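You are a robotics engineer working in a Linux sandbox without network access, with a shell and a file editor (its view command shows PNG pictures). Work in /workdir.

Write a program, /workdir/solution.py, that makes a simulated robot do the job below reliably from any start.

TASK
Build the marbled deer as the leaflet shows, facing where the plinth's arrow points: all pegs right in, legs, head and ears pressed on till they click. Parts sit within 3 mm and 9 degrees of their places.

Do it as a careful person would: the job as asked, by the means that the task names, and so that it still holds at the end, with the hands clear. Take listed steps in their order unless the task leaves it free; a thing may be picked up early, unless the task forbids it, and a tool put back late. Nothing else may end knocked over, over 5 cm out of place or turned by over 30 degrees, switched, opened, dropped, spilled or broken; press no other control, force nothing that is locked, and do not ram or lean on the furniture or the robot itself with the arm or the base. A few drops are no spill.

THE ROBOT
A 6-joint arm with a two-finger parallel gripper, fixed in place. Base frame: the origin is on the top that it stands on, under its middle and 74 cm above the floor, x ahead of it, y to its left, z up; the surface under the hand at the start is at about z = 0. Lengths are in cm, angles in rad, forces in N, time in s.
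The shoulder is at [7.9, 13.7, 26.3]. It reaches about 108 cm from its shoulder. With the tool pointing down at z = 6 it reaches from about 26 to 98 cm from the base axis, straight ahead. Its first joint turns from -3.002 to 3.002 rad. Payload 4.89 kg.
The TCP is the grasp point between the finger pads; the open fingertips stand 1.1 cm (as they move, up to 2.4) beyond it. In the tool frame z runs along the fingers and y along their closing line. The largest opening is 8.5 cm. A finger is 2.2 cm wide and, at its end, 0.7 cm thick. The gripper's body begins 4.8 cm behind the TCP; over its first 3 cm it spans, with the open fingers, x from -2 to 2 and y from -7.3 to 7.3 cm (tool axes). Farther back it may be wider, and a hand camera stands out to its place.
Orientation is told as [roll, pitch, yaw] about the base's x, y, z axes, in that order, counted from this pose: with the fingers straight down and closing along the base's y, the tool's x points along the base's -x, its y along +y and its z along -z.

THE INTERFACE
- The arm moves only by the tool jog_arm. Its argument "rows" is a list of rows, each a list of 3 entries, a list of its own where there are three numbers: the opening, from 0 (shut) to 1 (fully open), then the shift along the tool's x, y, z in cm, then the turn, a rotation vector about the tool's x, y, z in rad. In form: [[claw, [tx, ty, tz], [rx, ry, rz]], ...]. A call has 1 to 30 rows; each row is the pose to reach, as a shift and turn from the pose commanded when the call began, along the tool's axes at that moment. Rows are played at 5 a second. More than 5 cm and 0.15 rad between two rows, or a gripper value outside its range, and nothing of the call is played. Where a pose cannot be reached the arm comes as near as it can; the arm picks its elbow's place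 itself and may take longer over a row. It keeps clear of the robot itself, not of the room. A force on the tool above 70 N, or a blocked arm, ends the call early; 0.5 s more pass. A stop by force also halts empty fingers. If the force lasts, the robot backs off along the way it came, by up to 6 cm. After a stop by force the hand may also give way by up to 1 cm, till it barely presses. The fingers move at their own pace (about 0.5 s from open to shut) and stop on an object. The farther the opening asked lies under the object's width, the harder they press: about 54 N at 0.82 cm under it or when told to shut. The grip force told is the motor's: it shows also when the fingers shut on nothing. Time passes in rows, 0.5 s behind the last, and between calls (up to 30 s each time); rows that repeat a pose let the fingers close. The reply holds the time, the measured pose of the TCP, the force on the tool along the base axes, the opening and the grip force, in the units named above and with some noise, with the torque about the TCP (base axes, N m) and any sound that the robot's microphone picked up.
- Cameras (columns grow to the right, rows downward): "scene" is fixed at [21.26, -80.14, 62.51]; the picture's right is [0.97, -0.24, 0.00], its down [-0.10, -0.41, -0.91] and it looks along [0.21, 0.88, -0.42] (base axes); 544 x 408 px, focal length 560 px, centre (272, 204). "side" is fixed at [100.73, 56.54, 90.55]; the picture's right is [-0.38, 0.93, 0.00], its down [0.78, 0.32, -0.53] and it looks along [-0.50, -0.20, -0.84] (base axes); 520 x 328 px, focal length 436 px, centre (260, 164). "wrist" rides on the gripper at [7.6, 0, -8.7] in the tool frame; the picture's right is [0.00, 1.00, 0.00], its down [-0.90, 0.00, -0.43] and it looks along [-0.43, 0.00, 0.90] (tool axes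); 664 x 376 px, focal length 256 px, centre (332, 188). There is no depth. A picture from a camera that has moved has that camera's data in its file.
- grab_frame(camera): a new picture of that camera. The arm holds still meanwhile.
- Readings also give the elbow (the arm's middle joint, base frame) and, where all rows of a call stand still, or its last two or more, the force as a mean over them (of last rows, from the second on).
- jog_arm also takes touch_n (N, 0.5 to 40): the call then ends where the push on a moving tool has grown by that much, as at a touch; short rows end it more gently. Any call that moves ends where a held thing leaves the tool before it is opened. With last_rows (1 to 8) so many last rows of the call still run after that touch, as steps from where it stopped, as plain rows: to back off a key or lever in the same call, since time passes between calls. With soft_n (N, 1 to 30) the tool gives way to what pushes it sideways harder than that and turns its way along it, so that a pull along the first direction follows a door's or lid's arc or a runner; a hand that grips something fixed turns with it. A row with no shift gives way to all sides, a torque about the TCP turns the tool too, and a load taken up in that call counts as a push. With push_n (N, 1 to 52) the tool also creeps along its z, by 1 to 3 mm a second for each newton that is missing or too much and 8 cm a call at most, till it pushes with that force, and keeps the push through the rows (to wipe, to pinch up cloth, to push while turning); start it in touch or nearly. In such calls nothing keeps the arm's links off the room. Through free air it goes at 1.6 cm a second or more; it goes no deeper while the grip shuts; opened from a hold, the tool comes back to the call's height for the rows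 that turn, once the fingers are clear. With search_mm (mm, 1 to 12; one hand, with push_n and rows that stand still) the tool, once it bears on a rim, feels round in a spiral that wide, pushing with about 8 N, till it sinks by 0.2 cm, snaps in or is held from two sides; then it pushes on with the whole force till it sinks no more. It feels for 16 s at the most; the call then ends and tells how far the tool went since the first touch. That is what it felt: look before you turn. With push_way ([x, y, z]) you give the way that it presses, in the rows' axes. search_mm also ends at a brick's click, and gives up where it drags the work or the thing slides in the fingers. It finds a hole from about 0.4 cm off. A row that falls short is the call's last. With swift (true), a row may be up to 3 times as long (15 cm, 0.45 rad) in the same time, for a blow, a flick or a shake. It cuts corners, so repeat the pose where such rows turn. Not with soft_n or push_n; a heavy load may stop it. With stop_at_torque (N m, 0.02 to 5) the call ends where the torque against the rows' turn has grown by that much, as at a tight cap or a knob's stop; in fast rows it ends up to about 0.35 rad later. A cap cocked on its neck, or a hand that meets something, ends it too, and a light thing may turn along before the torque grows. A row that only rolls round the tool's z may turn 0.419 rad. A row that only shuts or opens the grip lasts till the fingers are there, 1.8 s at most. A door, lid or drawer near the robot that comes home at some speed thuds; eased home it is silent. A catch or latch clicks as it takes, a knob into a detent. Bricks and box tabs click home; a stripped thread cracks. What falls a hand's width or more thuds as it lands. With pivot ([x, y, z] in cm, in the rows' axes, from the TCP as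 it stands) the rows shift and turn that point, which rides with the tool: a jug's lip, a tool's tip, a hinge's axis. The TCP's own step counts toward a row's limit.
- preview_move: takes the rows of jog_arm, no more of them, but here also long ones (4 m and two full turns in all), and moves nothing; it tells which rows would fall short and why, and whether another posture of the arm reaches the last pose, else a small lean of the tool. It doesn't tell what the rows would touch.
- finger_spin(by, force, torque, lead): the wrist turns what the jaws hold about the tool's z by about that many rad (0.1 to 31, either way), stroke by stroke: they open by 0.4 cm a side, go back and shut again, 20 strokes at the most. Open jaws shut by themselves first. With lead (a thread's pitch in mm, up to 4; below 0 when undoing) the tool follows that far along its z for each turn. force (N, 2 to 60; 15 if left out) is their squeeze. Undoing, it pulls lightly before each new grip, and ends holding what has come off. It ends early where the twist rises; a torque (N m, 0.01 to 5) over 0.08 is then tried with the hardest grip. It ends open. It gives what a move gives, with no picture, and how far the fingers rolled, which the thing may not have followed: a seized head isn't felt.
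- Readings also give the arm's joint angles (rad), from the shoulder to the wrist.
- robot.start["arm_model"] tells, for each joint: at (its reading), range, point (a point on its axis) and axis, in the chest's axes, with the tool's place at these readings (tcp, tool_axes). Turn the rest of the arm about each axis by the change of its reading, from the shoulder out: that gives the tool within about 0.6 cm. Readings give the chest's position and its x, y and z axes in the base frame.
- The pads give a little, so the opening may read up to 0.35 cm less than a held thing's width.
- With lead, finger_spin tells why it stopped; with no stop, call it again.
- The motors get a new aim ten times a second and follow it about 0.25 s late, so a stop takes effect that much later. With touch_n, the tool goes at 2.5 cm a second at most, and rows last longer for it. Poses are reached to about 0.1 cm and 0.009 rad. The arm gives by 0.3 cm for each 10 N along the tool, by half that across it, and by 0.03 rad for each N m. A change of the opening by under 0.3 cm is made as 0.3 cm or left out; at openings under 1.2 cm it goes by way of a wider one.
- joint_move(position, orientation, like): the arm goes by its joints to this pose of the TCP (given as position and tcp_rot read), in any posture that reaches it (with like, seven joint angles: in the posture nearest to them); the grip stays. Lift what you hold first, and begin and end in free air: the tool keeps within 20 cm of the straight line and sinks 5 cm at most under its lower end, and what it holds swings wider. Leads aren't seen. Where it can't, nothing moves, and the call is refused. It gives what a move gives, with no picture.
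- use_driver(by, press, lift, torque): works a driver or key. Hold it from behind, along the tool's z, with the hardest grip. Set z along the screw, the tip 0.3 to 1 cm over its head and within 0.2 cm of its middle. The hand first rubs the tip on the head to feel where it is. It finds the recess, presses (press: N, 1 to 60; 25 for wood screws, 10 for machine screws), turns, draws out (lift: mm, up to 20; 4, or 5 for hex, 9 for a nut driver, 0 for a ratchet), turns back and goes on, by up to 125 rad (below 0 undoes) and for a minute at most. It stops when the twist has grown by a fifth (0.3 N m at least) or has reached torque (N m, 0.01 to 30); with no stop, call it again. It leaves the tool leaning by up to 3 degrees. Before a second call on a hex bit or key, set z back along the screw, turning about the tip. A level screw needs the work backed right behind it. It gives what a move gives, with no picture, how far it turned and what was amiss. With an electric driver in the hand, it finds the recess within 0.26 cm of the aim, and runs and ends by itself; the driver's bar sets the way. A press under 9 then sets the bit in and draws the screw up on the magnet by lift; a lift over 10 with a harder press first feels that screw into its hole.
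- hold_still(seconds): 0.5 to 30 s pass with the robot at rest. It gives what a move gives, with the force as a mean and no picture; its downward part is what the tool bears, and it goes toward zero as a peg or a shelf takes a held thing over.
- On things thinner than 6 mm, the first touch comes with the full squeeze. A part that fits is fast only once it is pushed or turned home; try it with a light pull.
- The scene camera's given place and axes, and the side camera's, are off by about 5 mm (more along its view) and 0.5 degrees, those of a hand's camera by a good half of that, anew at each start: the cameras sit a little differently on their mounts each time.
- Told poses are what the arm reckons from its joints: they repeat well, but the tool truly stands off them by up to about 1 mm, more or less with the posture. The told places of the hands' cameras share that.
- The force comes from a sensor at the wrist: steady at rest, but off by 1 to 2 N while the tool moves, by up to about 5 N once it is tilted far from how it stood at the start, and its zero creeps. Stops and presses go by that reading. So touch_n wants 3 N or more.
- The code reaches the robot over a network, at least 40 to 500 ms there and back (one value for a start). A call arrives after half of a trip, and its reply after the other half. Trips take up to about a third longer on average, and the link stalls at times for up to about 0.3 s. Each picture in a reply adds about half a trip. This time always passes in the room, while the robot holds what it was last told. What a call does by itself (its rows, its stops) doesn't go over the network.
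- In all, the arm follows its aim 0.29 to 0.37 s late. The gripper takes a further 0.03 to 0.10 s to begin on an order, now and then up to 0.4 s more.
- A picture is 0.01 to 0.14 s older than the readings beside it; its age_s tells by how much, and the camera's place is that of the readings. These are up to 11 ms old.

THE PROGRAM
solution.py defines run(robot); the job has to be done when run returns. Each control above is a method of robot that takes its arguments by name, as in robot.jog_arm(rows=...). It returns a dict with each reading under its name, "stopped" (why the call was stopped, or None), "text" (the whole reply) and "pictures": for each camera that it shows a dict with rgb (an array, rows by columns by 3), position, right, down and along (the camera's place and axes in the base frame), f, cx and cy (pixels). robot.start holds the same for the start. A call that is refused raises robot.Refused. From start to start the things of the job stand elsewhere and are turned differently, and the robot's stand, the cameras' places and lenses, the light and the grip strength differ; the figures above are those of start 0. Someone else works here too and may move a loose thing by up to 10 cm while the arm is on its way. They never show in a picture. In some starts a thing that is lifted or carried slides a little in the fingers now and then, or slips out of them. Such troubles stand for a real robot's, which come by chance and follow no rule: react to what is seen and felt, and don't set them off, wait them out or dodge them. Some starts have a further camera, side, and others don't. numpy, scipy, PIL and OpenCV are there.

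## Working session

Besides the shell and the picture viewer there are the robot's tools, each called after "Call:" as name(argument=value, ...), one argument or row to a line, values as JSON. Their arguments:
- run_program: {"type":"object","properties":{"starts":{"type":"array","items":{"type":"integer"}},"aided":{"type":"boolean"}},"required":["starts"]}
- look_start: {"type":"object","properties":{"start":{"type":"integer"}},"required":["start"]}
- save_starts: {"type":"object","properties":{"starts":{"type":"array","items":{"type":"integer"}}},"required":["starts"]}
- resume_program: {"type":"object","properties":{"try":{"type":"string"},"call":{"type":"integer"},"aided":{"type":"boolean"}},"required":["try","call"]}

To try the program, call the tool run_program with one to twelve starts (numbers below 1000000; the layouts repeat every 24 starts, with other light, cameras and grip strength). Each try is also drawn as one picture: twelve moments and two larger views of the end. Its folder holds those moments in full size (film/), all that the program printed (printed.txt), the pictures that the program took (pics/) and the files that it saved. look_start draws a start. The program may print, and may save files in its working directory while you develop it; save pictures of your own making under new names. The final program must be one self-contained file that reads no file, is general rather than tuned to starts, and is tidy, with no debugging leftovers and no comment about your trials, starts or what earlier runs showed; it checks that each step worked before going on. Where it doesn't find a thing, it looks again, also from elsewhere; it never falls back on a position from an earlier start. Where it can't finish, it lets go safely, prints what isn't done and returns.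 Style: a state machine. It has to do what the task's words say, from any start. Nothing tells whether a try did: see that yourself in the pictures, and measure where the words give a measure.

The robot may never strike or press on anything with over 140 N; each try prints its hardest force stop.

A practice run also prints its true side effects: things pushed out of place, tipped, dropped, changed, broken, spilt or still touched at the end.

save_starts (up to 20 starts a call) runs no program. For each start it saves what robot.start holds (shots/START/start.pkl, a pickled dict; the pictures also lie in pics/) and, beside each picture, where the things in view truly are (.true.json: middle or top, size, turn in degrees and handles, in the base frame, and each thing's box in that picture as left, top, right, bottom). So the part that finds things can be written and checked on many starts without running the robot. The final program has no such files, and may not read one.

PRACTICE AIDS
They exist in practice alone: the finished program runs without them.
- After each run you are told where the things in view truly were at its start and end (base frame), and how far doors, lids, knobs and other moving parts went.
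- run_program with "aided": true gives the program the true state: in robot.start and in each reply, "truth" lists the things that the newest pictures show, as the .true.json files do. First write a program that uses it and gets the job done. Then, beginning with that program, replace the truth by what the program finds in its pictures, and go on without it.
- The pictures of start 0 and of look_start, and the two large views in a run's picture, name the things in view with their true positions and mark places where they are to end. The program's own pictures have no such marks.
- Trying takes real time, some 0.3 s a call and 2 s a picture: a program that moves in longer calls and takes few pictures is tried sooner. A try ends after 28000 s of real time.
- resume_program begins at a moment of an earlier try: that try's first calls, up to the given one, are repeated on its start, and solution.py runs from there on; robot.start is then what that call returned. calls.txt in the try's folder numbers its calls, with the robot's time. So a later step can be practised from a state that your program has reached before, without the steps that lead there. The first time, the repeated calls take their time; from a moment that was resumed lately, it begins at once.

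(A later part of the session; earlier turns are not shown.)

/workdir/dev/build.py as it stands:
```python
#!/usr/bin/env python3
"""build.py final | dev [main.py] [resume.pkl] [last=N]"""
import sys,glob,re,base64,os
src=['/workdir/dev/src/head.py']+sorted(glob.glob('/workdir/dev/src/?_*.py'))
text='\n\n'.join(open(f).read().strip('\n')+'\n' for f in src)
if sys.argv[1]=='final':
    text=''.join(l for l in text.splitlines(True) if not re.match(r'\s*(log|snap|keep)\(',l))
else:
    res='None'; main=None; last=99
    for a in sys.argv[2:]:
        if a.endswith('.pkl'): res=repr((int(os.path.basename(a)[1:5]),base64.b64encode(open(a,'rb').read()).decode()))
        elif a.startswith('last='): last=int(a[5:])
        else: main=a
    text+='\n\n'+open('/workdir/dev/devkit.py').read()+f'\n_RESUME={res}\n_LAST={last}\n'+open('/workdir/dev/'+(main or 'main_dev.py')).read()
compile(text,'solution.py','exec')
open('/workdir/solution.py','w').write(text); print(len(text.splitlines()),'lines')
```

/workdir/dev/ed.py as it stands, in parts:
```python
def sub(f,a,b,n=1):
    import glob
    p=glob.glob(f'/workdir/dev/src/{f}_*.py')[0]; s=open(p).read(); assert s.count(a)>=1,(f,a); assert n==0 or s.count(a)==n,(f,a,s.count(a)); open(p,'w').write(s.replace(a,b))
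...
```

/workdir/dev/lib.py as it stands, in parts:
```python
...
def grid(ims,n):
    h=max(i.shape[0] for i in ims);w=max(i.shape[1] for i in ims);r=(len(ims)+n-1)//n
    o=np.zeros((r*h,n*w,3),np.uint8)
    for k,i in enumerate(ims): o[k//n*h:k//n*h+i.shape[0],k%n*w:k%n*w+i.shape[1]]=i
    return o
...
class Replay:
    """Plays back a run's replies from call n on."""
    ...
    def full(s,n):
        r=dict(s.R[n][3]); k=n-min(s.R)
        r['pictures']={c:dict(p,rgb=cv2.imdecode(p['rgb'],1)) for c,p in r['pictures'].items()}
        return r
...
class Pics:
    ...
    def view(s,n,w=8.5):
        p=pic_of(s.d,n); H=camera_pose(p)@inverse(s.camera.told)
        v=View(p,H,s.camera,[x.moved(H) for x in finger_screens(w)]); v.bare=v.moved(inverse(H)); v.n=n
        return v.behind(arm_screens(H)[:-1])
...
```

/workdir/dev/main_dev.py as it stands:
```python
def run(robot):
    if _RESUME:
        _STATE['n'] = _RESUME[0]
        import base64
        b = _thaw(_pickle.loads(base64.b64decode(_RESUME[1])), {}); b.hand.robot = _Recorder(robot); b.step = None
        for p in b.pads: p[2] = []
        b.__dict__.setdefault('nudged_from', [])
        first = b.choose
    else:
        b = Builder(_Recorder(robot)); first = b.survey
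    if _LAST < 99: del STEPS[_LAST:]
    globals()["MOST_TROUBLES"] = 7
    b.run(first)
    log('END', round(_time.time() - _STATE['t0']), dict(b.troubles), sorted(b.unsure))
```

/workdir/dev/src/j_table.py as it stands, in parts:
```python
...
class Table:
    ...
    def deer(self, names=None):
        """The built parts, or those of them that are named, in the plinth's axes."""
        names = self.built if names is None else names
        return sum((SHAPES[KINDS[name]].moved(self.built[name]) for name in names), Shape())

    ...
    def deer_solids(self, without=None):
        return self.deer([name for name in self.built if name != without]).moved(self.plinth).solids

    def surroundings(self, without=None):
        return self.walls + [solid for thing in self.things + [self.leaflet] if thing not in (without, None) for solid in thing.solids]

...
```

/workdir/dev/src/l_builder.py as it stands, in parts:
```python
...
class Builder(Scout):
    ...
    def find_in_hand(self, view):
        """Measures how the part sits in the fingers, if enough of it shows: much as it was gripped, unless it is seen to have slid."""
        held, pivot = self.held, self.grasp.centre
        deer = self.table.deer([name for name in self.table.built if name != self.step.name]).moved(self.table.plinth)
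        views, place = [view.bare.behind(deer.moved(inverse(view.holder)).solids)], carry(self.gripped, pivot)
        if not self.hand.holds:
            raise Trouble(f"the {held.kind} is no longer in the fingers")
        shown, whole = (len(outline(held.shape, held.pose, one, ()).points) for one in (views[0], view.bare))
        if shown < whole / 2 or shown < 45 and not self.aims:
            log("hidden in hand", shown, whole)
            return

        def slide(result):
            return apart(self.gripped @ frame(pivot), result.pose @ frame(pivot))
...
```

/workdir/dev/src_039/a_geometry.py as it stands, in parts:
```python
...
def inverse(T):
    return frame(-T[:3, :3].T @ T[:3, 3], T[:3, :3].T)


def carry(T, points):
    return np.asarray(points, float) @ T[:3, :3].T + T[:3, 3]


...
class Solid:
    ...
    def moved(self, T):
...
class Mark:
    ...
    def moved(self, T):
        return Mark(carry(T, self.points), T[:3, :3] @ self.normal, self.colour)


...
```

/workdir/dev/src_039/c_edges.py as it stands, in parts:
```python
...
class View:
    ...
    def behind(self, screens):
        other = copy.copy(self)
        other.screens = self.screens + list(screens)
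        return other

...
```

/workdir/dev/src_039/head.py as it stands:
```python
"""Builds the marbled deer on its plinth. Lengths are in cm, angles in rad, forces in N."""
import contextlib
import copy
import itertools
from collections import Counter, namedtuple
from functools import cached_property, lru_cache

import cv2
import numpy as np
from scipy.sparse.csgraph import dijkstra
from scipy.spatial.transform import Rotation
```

```bash
cd /workdir; for s in 243 246 256 250; do echo == $s; sed -n '/\] END /,$p' runs/040_start$s/log.txt | grep -E "FORCED|CHECK|touch|TROUBLE|END|poked|no way" | grep -v "antler" | cut -c1-115; done
```

```text
== 243
[1030] END 2354 {'left ear': 1, 'right ear': 3, 'muzzle': 1} []
[1030] FORCED left arm
[1041] touch 3.5 -0.05 [0.76  0.122 0.848]
[1049] CHECK left arm 0.862 143.0 [-0.083 -0.059 -0.269 -0.005  0.053  0.02 ] deer 0.852
[1049] FORCED right arm
[1061] touch 3.5 -0.188 [ 2.167  0.09  -0.224]
[1068] CHECK right arm 0.946 208.0 [-0.134 -0.018 -0.13  -0.009  0.055  0.013] deer 0.866
[1068] FORCED tail
[1079] touch 3.5 -0.051 [ 0.127  0.515 -0.118]
[1086] CHECK tail 1.0 122.0 [-0.069 -0.097 -0.213 -0.05   0.017  0.   ] deer 0.87
[1086] FORCED muzzle
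[1097] touch 3.5 -0.242 [-0.756 -1.137  0.66 ]
[1105] CHECK muzzle 0.982 131.0 [ 0.062  0.076 -0.159  0.022  0.011  0.054] deer 0.86
[1121] CHECK left arm 0.972 201.0 [-0.092 -0.009 -0.188  0.003  0.059  0.004] deer 0.907
[1121] CHECK right arm 0.947 200.0 [-0.128 -0.027 -0.132 -0.002  0.064 -0.004] deer 0.908
[1121] CHECK tail 0.913 83.0 [-0.     0.019 -0.187 -0.048  0.     0.035] deer 0.909
[1121] CHECK muzzle 0.971 129.0 [ 0.071  0.103 -0.128  0.037 -0.002  0.046] deer 0.906
[1123] END2 {'left ear': 1, 'right ear': 3, 'muzzle': 1} []
== 246
[673] END 1436 {} []
[673] FORCED left arm
[685] touch 3.5 -0.029 [0.736 0.072 0.637]
[693] CHECK left arm 0.895 144.0 [-0.07   0.024 -0.223 -0.012  0.055  0.017] deer 0.88
[693] FORCED right arm
[705] touch 3.5 -0.093 [0.508 0.029 0.102]
[712] CHECK right arm 0.976 198.0 [-0.154 -0.019 -0.146 -0.007  0.047  0.061] deer 0.911
[712] FORCED tail
[724] touch 3.5 -0.043 [-0.035  0.636  0.158]
[731] CHECK tail 0.999 107.0 [-0.099 -0.185 -0.261 -0.064  0.016 -0.03 ] deer 0.886
[731] FORCED muzzle
[744] touch 3.5 -0.222 [ 0.115 -0.858  1.597]
[752] CHECK muzzle 0.978 128.0 [ 0.058  0.064 -0.125  0.028  0.006  0.036] deer 0.851
[768] CHECK left arm 0.985 201.0 [-0.113  0.035 -0.208 -0.018  0.062  0.03 ] deer 0.889
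[768] CHECK right arm 0.954 201.0 [-0.121 -0.065 -0.113  0.009  0.056  0.007] deer 0.897
[768] CHECK tail 0.956 83.0 [-0.028 -0.039 -0.216 -0.063  0.007  0.02 ] deer 0.901
[768] CHECK muzzle 0.959 129.0 [ 0.057  0.077 -0.139  0.029  0.01   0.041] deer 0.895
[770] END2 {} []
== 256
[1031] END 2046 {} []
[1031] FORCED left arm
[1043] touch 3.5 -0.027 [ 1.149 -0.088  0.06 ]
[1051] CHECK left arm 0.881 155.0 [-0.115 -0.222 -0.22  -0.021  0.057 -0.043] deer 0.883
[1051] FORCED right arm
[1051] TROUBLE press there is no way to the arm
[1071] CHECK muzzle 0.983 118.0 [ 0.007  0.059 -0.115  0.041 -0.005 -0.005] deer 0.916
[1071] CHECK tail 0.94 99.0 [-0.03   0.068 -0.228 -0.019  0.001 -0.003] deer 0.92
[1071] CHECK right arm 0.956 194.0 [-0.065 -0.055 -0.162  0.004  0.054  0.023] deer 0.918
[1071] CHECK left arm 0.952 185.0 [-0.109 -0.148 -0.199 -0.011  0.052 -0.002] deer 0.922
[1081] FORCED tail
[1093] touch 3.5 0.004 [ 0.75   0.552 -0.39 ]
[1100] CHECK tail 0.96 122.0 [ 0.025 -0.041 -0.178 -0.042  0.    -0.03 ] deer 0.867
[1100] FORCED muzzle
[1112] touch 3.5 -0.23 [-0.415 -0.444  1.761]
[1120] CHECK muzzle 0.979 131.0 [-0.058  0.051 -0.152  0.02   0.016  0.01 ] deer 0.88
[1135] CHECK left arm 0.955 194.0 [-0.115 -0.143 -0.187 -0.011  0.059 -0.005] deer 0.929
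[1135] CHECK right arm 0.959 190.0 [-0.082 -0.032 -0.171  0.005  0.058  0.016] deer 0.929
[1135] CHECK tail 0.952 85.0 [-0.007  0.012 -0.201 -0.046  0.004  0.021] deer 0.928
[1135] CHECK muzzle 0.962 128.0 [-0.032  0.07  -0.131  0.038 -0.004 -0.006] deer 0.928
[1137] END2 {'right arm': 1} []
== 250
[1132] END 2314 {'left leg': 2, 'right arm': 1, 'right ear': 2, 'muzzle': 1} []
[1132] FORCED left arm
[1145] touch 3.5 -0.044 [0.821 0.238 0.097]
[1152] CHECK left arm 0.968 208.0 [-0.219 -0.065 -0.113  0.     0.053 -0.02 ] deer 0.858
[1152] FORCED right arm
[1165] touch 3.5 -0.042 [0.498 0.365 0.367]
[1172] CHECK right arm 0.957 204.0 [-0.155  0.076 -0.134 -0.009  0.057 -0.003] deer 0.837
[1172] FORCED tail
[1183] touch 3.5 -0.079 [0.259 0.552 0.499]
[1190] CHECK tail 0.995 121.0 [ 0.043 -0.084 -0.175 -0.057  0.004 -0.022] deer 0.789
[1190] FORCED muzzle
[1202] touch 3.5 -0.286 [ 0.192 -0.792  0.578]
[1210] CHECK muzzle 0.972 131.0 [ 0.037 -0.03  -0.203  0.019 -0.001 -0.008] deer 0.832
[1223] CHECK left arm 0.963 210.0 [-0.135 -0.103 -0.129 -0.004  0.055 -0.038] deer 0.898
[1223] CHECK right arm 0.954 160.0 [-0.122  0.131 -0.133 -0.001  0.069  0.011] deer 0.901
[1223] CHECK tail 0.943 78.0 [ 0.019  0.013 -0.141 -0.036 -0.015  0.025] deer 0.902
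[1223] CHECK muzzle 0.942 150.0 [ 0.053 -0.028 -0.177  0.025 -0.007 -0.002] deer 0.901
[1225] END2 {'left leg': 2, 'right arm': 1, 'right ear': 2, 'muzzle': 1} []
```

```bash
cd /workdir; grep -n -B14 -A3 "force on the tool passed" runs/040_start243/log.txt | cut -c1-170
```

```text
166-[500] touch 13 0.562 [-0.262  0.378  1.081]
167-[502] push 20 0.542
168-[503] push 30 0.402
169-[504]    !  ['heard: snap']
170-[504] push 38 -0.078
171-[511] CHECK head 0.813 735.0 [ 0.057 -0.015 -0.037  0.005  0.004  0.009] deer 0.933
172-[511] ===== left ear  1290
173-[518] inspect left ear 0.97 [-0.21  0.97  0.1   0.66] [('right ear', 0.7, -0.2)]
174-[518]    next to muzzle 1.0 69.0 [-0.01  0.03  0.06  0.    0.    0.01]
175-[518] stopover inf 8.441 [-0.21  0.97  0.1   0.7 ]
176-[520] grasp 2.2 width 2.058 line [ 0.7  0.2 -0.6] along [ 0.3 -1.  -0. ] lean 0.106
177-[521] before grip 0.976 107.0 [-0.026 -0.003 -0.019]
178-[525] touched down -0.009
179-[528] gripped -0.098
180:[529]    ! stopped in row 6: the force on the tool passed its limit at 70 N (the readings a ['stops so far: 1, the hardest at 70 N']
181:[529] TROUBLE pick a move was cut short: stopped in row 6: the force on the tool passed its limit at 70 N (the readings are from after the stop); the commanded pose i
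182-[530]    !  ['stops so far: 1, the hardest at 70 N']
183-[531]    !  ['stops so far: 1, the hardest at 70 N']
184-[532]    !  ['stops so far: 1, the hardest at 70 N']
```

```bash
cd /workdir; awk -F'[][]' '$2>=522 && $2<=533' runs/040_start243/calls.log | cut -c1-330; echo; grep -n "force on the tool passed" runs/03[1-9]*/log.txt runs/02*/log.txt | grep " ! " | cut -c1-60; n=$(grep "! stopped.*force on the tool passed" runs/038_start201/log.txt | head -1 | tr -d '[' | cut -d']' -f1); awk -F'[][]' -v n=$n '$2>=n-4 && $2<=n+1' runs/038_start201/calls.log | cut -c1-330
```

```text
[522] t=1233.6 jog_arm 1  p=[-0.02, 88.57, 6.56] F=[0.2, 0.6, 0.1] M=[-0.1, 0.01, -0.03] w=3.24 g=0.1  
[523] t=1234.7 jog_arm 1  p=[-0.06, 88.57, 6.45] F=[0.0, 0.5, -0.2] M=[-0.09, -0.02, -0.04] w=3.24 g=0.0  
[524] t=1238.6 jog_arm 15 {'touch_n': 6} p=[-0.08, 89.04, 2.9] F=[-0.2, 0.8, 0.4] M=[-0.12, -0.04, -0.04] w=3.24 g=0.0  
[525] t=1241.7 jog_arm 11 {'touch_n': 3} p=[-0.09, 89.03, 2.47] F=[0.2, 0.6, 1.3] M=[-0.07, -0.01, -0.02] w=3.24 g=0.1 stopped in row 11: the force on the tool changed by as much  
[526] t=1242.8 jog_arm 1  p=[-0.11, 89.03, 2.57] F=[0.2, 0.3, 0.2] M=[-0.07, 0.02, -0.02] w=3.24 g=0.0  
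[527] t=1245.3 jog_arm 7  p=[-0.11, 89.04, 2.6] F=[0.06, 0.33, 0.33] M=[-0.09, 0.02, -0.02] w=1.96 g=42.2  
[528] t=1246.6 jog_arm 2  p=[-0.11, 89.04, 2.6] F=[0.0, 0.46, 0.85] M=[-0.08, -0.01, -0.02] w=1.96 g=41.8  
[529] t=1248.4 jog_arm 6  p=[-0.1, 89.13, 4.39] F=[-0.2, 0.3, -0.3] M=[-0.07, -0.03, -0.05] w=1.08 g=0.1 stopped in row 6: the force on the tool passed its limit at  ['stops so far: 1, the hardest at 70 N']
[530] t=1250.5 jog_arm 6  p=[-0.09, 89.12, 4.38] F=[0.07, 0.31, -0.09] M=[-0.07, -0.01, -0.04] w=2.92 g=0.1  ['stops so far: 1, the hardest at 70 N']
[531] t=1251.7 jog_arm 2  p=[-0.09, 89.12, 4.38] F=[0.07, 0.31, -0.05] M=[-0.05, 0.05, -0.04] w=2.92 g=0.1  ['stops so far: 1, the hardest at 70 N']
[532] t=1254.1 jog_arm 7  p=[-0.08, 88.67, 8.31] F=[0.7, 0.9, -0.8] M=[-0.13, 0.1, -0.03] w=2.92 g=0.1  ['stops so far: 1, the hardest at 70 N']

runs/033_start147/log.txt:30:[104]    ! stopped in row 21: t
runs/038_start201/log.txt:218:[683]    ! stopped in row 7: t
runs/024_start96/log.txt:240:[723]    ! stopped in row 7: th
runs/026_start127/log.txt:15:[9]    ! stopped in row 7: the 
runs/028_start134/log.txt:179:[537]    ! stopped in row 3: t
[679] t=1638.1 jog_arm 1  p=[40.47, 34.41, 6.62] F=[-1.5, 0.3, -1.2] M=[-0.01, -0.17, -0.01] w=3.31 g=0.0  
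[680] t=1642.1 jog_arm 15 {'touch_n': 6} p=[39.98, 35.06, 3.05] F=[-1.2, -0.5, -0.7] M=[0.08, -0.14, -0.01] w=3.31 g=0.1  
[681] t=1644.4 jog_arm 7 {'touch_n': 3} p=[39.96, 35.05, 2.77] F=[-1.4, 0.1, 2.1] M=[-0.03, -0.1, 0.02] w=3.31 g=0.0  
[682] t=1645.6 jog_arm 1  p=[39.96, 35.05, 2.77] F=[-1.3, 0.2, 1.9] M=[-0.06, -0.09, 0.02] w=3.31 g=0.1  
[683] t=1647.7 jog_arm 7  p=[40.09, 35.03, 3.27] F=[-1.28, -0.48, 0.99] M=[-0.08, -0.04, 0.02] w=1.2 g=8.6 stopped in row 7: the force on the tool passed its limit at  ['stops so far: 1, the hardest at 70 N']
[684] t=1649.8 jog_arm 2  p=[39.97, 35.1, 3.2] F=[-2.19, -0.52, 2.77] M=[0.08, -0.16, 0.03] w=1.27 g=17.0  ['stops so far: 1, the hardest at 70 N']
```

```bash
cd /workdir; grep -h "stops so far" runs/033_start147/log.txt runs/024_start96/log.txt runs/026_start127/log.txt runs/028_start134/log.txt | sed 's/.*stops so far/stops/' | sort | uniq -c; grep -n -B12 -A22 "can't be made out in the fingers" runs/040_start250/log.txt | cut -c1-200
```

```text
    921 stops: 1, the hardest at 70 N']
      1 stops: 1, the hardest at 82 N']
22-[89] at ease left ear 7.403 True
23-[89] ===== left leg  291
24-[92] TROUBLE examine the leg is no longer where it was
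25-[111] round deer 0.935 0.042 0.002
26-[122] spot blue [32. 45.  2.] [('leg', 0.87, -0.0), ('leg', 0.87, -0.0)]
27-[128] inspect leg 0.899 [ 0.99  0.17 -0.03  1.73] [('leg', 0.58, -0.0)]
28-[128]    next to arm 0.886 218.0 [-0.03  0.03 -0.01 -0.   -0.    0.  ]
29-[132] grasp 3.0 width 4.047 line [0. 1. 0.] along [-0.6  0.  -0.8] lean 0.916
30-[133] before grip 0.0 0.0 [0. 0. 0.]
31-[136] touched down -0.038
32-[139] gripped -0.167
33-[141] in hand 141.0 0.374 0.383 0.007 [-0.   -0.   -0.    0.    0.   -0.02] [-0.01  0.   -0.    0.01  0.   -0.04]
34:[141] TROUBLE pick the leg can't be made out in the fingers
35-[141] no way False
36-[172] round deer 0.932 0.019 0.003
37-[172] CHECK left leg 0.033 372.0 [-0.01   0.001  0.006 -0.002  0.001 -0.005] deer 0.96
38-[172] NOT ON left leg
39-[183] spot blue [34. 44.  2.] [('leg', 0.86, -0.0), ('leg', 0.86, -0.0)]
40-[189] inspect leg 0.921 [ 0.99  0.16 -0.04  1.72] [('leg', 0.6, -0.0)]
41-[189]    next to leg 0.884 310.0 [-0.09  0.02 -0.05 -0.    0.    0.03]
42-[189]    next to arm 0.854 188.0 [-0.01 -0.02 -0.03 -0.    0.   -0.  ]
43-[192] grasp 4.3 width 3.947 line [ 0.5 -0.9 -0. ] along [-0.6 -0.3 -0.8] lean 0.961
44-[193] before grip 0.987 162.0 [-0.006 -0.018  0.079]
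45-[197] touched down -0.063
46-[200] gripped -0.297
47-[202] in hand 133.0 0.897 0.904 0.009 [ 0.1   0.03  0.06 -0.01  0.01 -0.01] [0.13 0.03 0.05 0.   0.01 0.01]
48-[209] in hand 133.0 0.862 0.913 0.048 [ 0.09  0.03  0.06 -0.    0.01 -0.01] [ 0.1   0.04  0.11 -0.01 -0.01 -0.  ]
49-[209] deer 0.914 687.0 [ 0.038  0.038 -0.008  0.    -0.    -0.001]
50-[212] in hand 134.0 0.796 0.892 0.094 [ 0.09  0.03  0.06 -0.01  0.01 -0.01] [0.13 0.04 0.06 0.   0.   0.01]
51-[212] SLID
52-[212] deer 0.931 930.0 [ 0.046  0.046 -0.01   0.    -0.    -0.001]
53-[216] touch 4 0.103 [ 0.633  0.263 -0.17 ]
54-[217] push 20 0.053
55-[218]    !  ['heard: snap']
56-[218] push 30 -0.197
```

```bash
cd /workdir; ls runs/040_start250/s01[2-4]*; python3 - <<'E'
exec(open('/workdir/dev/lib.py').read())
rp=Replay('040_start250'); ims=[rp.full(n)['pictures']['wrist']['rgb'][::-1,::-1,::-1] for n in (128,133,141)]
ims.append(cv2.imread(glob.glob(rp.d+'/s0141*')[0]))
cv2.imwrite('/tmp/m.png',grid(ims,2))
E
awk -F'[][]' '$2>=132 && $2<=143' runs/040_start250/calls.log | cut -c1-200
```

```text
runs/040_start250/s0128_inspect.jpg
runs/040_start250/s0133_pregrasp.jpg
runs/040_start250/s0141_inhand.jpg
[132] t=323.7 jog_arm 15  p=[34.78, 48.53, 5.16] F=[-0.1, 0.5, 0.4] M=[0.01, -0.06, 0.07] w=5.24 g=0.1  
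[134] t=324.8 jog_arm 1  p=[34.76, 48.52, 5.16] F=[-0.12, 0.63, 0.38] M=[0.0, -0.06, 0.07] w=5.21 g=0.0  
[135] t=328.7 jog_arm 16 {'touch_n': 6} p=[32.88, 46.02, 2.98] F=[0.2, 1.4, 0.2] M=[-0.08, -0.02, 0.11] w=5.21 g=0.1  
[136] t=331.1 jog_arm 9 {'touch_n': 3} p=[32.9, 46.03, 2.64] F=[0.2, 1.3, 0.7] M=[-0.08, -0.03, 0.1] w=5.21 g=0.1 stopped in row 9: the force on the tool changed by as much a 
[137] t=332.0 jog_arm 1  p=[32.89, 46.03, 2.65] F=[0.2, 1.2, 0.4] M=[-0.07, -0.02, 0.09] w=5.21 g=0.0  
[138] t=334.1 jog_arm 7  p=[32.92, 45.98, 2.66] F=[-0.22, 1.32, 0.62] M=[-0.03, -0.09, 0.13] w=3.88 g=38.0  
[139] t=335.2 jog_arm 2  p=[32.92, 45.98, 2.66] F=[-0.42, 1.38, 0.62] M=[-0.06, -0.08, 0.14] w=3.88 g=37.5  
[140] t=337.3 jog_arm 7  p=[32.91, 45.97, 5.72] F=[0.4, 0.2, -0.1] M=[0.02, -0.01, -0.02] w=3.88 g=38.0  
[143] t=343.4 jog_arm 20  p=[33.81, 44.68, 8.49] F=[0.0, 0.6, 0.3] M=[-0.02, -0.05, 0.04] w=3.88 g=37.8  
```

View /tmp/m.png

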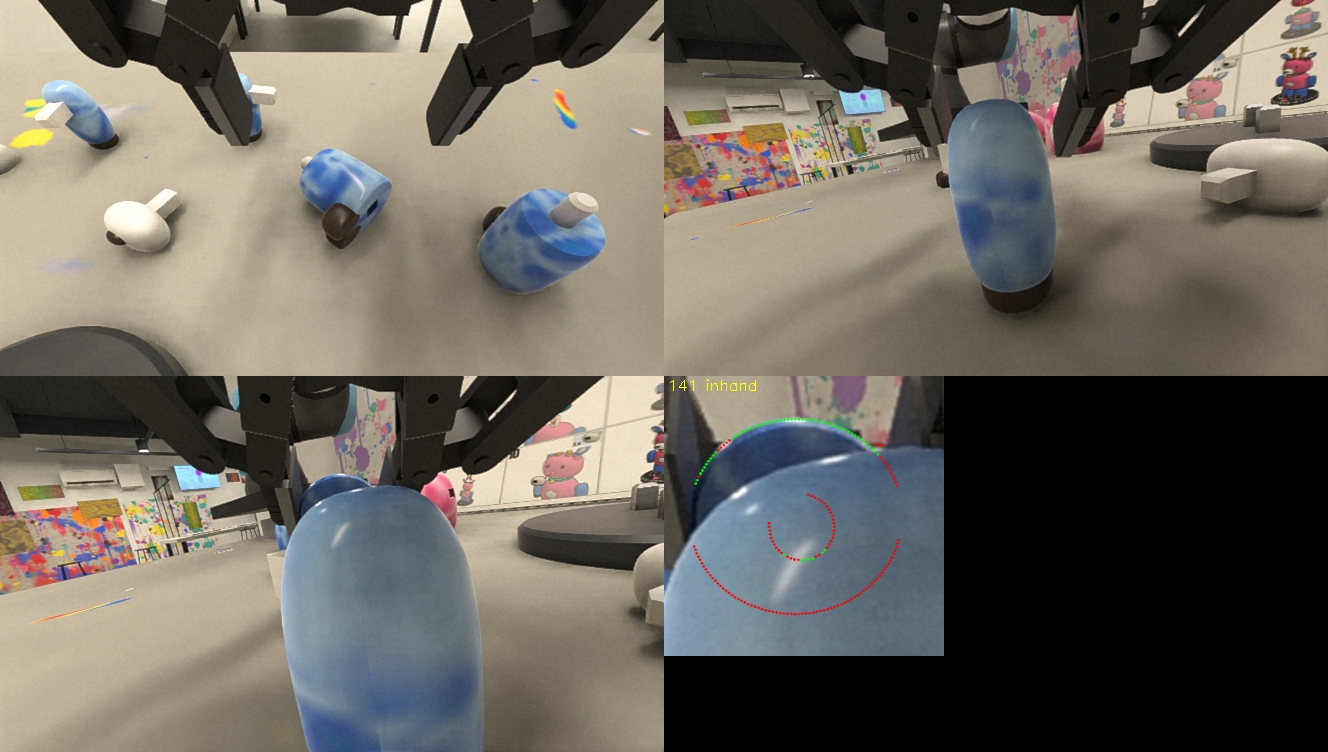

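```bash
cd /workdir; cat > /tmp/e.py <<'E'
from ed import *
sub('l','''        deer = self.table.deer([name for name in self.table.built if name != self.step.name]).moved(self.table.plinth)
        views, place = [view.bare.behind(deer.moved(inverse(view.holder)).solids)], carry(self.gripped, pivot)
''','''        screens = [solid.moved(inverse(view.holder)) for solid in self.table.surroundings() + self.table.deer_solids(self.step.name)]
        views, place = [view.bare.behind(screens)], carry(self.gripped, pivot)
''')
E
PYTHONPATH=dev python3 /tmp/e.py; sed -n '/^class Solid/,/^class Mark/p' dev/src/a_geometry.py; sed -n '/^def first_hit/,/^def /p' dev/src/a_geometry.py
```

```text
class Solid:
    """A convex piece of one colour: its points, the planes that bound it, and its sharp edges.

    A line is (start, end, normal, normal) and shows where both its faces look at the camera.
    """

    def __init__(self, points, colour, faces=ROUND_FACES, lines=()):
        self.points, self.colour, self.faces = np.asarray(points, float), colour, faces
        self.lines = np.asarray(lines, float).reshape(-1, 4, 3)
        self.offsets = (self.points @ faces.T).max(0)
        self.middle = (self.points.min(0) + self.points.max(0)) / 2
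        self.radius = np.linalg.norm(self.points - self.middle, axis=1).max()

    def at(self, place=(0, 0, 0), axes=None):
        return self.moved(frame(place, axes))

    def moved(self, T):
        other = copy.copy(self)
        R = T[:3, :3]
        other.points, other.middle, other.faces = carry(T, self.points), carry(T, self.middle), self.faces @ R.T
        other.offsets = self.offsets + other.faces @ T[:3, 3]
        other.lines = self.lines @ R.T
        other.lines[:, :2] += T[:3, 3]
        return other

    def gap(self, points):
        """How far the points lie outside at least."""
        return (points @ self.faces.T - self.offsets).max(-1)

    def entry(self, eye, rays, grow=0.0):
        """Where the lines eye + t * ray enter the solid (inf where they miss it)."""
        t = np.full(len(rays), np.inf)
        to = self.middle - eye
        along = rays @ to
        near = to @ to - np.maximum(along, 0) ** 2 / (rays ** 2).sum(1) < (self.radius + 2 * grow) ** 2
        if near.any():
            rate = rays[near] @ self.faces.T
            rate[np.abs(rate) < 1e-9] = 1e-9
            meet = (self.offsets + grow - self.faces @ eye) / rate
            first = np.where(rate < 0, meet, -np.inf).max(1)
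            last = np.where(rate > 0, meet, np.inf).min(1)
            t[near] = np.where((first < last) & (last > 0), first, np.inf)
        return t


def ring(a, b, z, n=40):
    angle = np.arange(n) * 2 * np.pi / n
    return np.c_[a * np.cos(angle), b * np.sin(angle), np.full(n, float(z))]


def rim(points, normal):
    """The lines round a flat face of a rounded solid; the points run anticlockwise seen from +z."""
    ahead = np.roll(points, -1, 0)
    out = unit(np.cross(ahead - points, Z))
    return np.stack([points, ahead, out, np.broadcast_to(normal, out.shape)], 1)


def lathe(levels, colour, n=40, rims=()):
    """A solid through level ellipses (a, b, z); rims names the ends (0, -1) that have a sharp edge."""
    rings = [ring(a, b, z, n) for a, b, z in levels]
    lines = [rim(rings[i], Z if i else -Z) for i in rims]
    return Solid(np.concatenate(rings), colour, lines=np.concatenate(lines) if lines else ())


def blob(a, b, c, colour, power=2.0, low=-1.0, high=1.0, n=40, rims=()):
    """An ellipsoid with a fuller profile along z, cut off at the shares low and high of c."""
    ends = np.arcsin(np.sign([low, high]) * np.minimum(np.abs([low, high]), 1) ** (power / 2))
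    angle = np.linspace(*ends, n // 2 + 1)
    level = np.sign(angle) * np.abs(np.sin(angle)) ** (2 / power)
    width = np.abs(np.cos(angle)) ** (2 / power)
    return lathe(np.c_[a * width, b * width, c * level], colour, n, rims)


def rod(start, end, radius, colour):
    ball = directions(9, 16) * radius
    z = unit(np.subtract(end, start))
    x = unit(np.cross(Y if abs(z[1]) < 0.9 else X, z))
    length = np.linalg.norm(np.subtract(end, start))
    points = np.r_[ball[ball[:, 2] < 1e-6], ball[ball[:, 2] > -1e-6] + length * Z]
    return Solid(points, colour).at(start, np.c_[x, np.cross(z, x), z])


def square(half, z=0.0, other=None):
    other = half if other is None else other
    return np.array([[half, -other, z], [half, other, z], [-half, other, z], [-half, -other, z]], float)


def box(low, high, colour):
    corners = np.array(np.meshgrid(*zip(low, high))).reshape(3, -1).T
    return Solid(corners, colour, BOX_FACES)


def peg(half, length, colour, chamfer=0.1, root=0.5):
    """A square peg along +z with a chamfered tip; it begins a little below z = 0."""
    foot, neck, tip = square(half, -root), square(half, length - chamfer), square(half - chamfer, length)
    side = [X, Y, -X, -Y]
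    lines = [[foot[i], neck[i], side[i], side[i - 1]] for i in range(4)]
    return Solid(np.r_[foot, neck, tip], colour, BOX_FACES, lines)


class Mark:
def first_hit(solids, eye, rays, grow=0.0):
    t = np.full(len(rays), np.inf)
    for solid in solids:
        t = np.minimum(t, solid.entry(eye, rays, grow))
    return t
```

```bash
cd /workdir; python3 dev/build.py final; python3 dev/lint.py; cp solution.py dev/solution_041.py; rm -rf dev/src_041; cp -r dev/src dev/src_041
```

```text
2828 lines
undefined set()
longest 149 0
['    r, g, b = np.moveaxis(np.log(np.maximum(rgb, 0) + 0.06), -1, 0)', '        pattern = cv2.GaussianBlur(np.log(view.rgb[..., 1] + 0.15), (0, 0), 2)']
```

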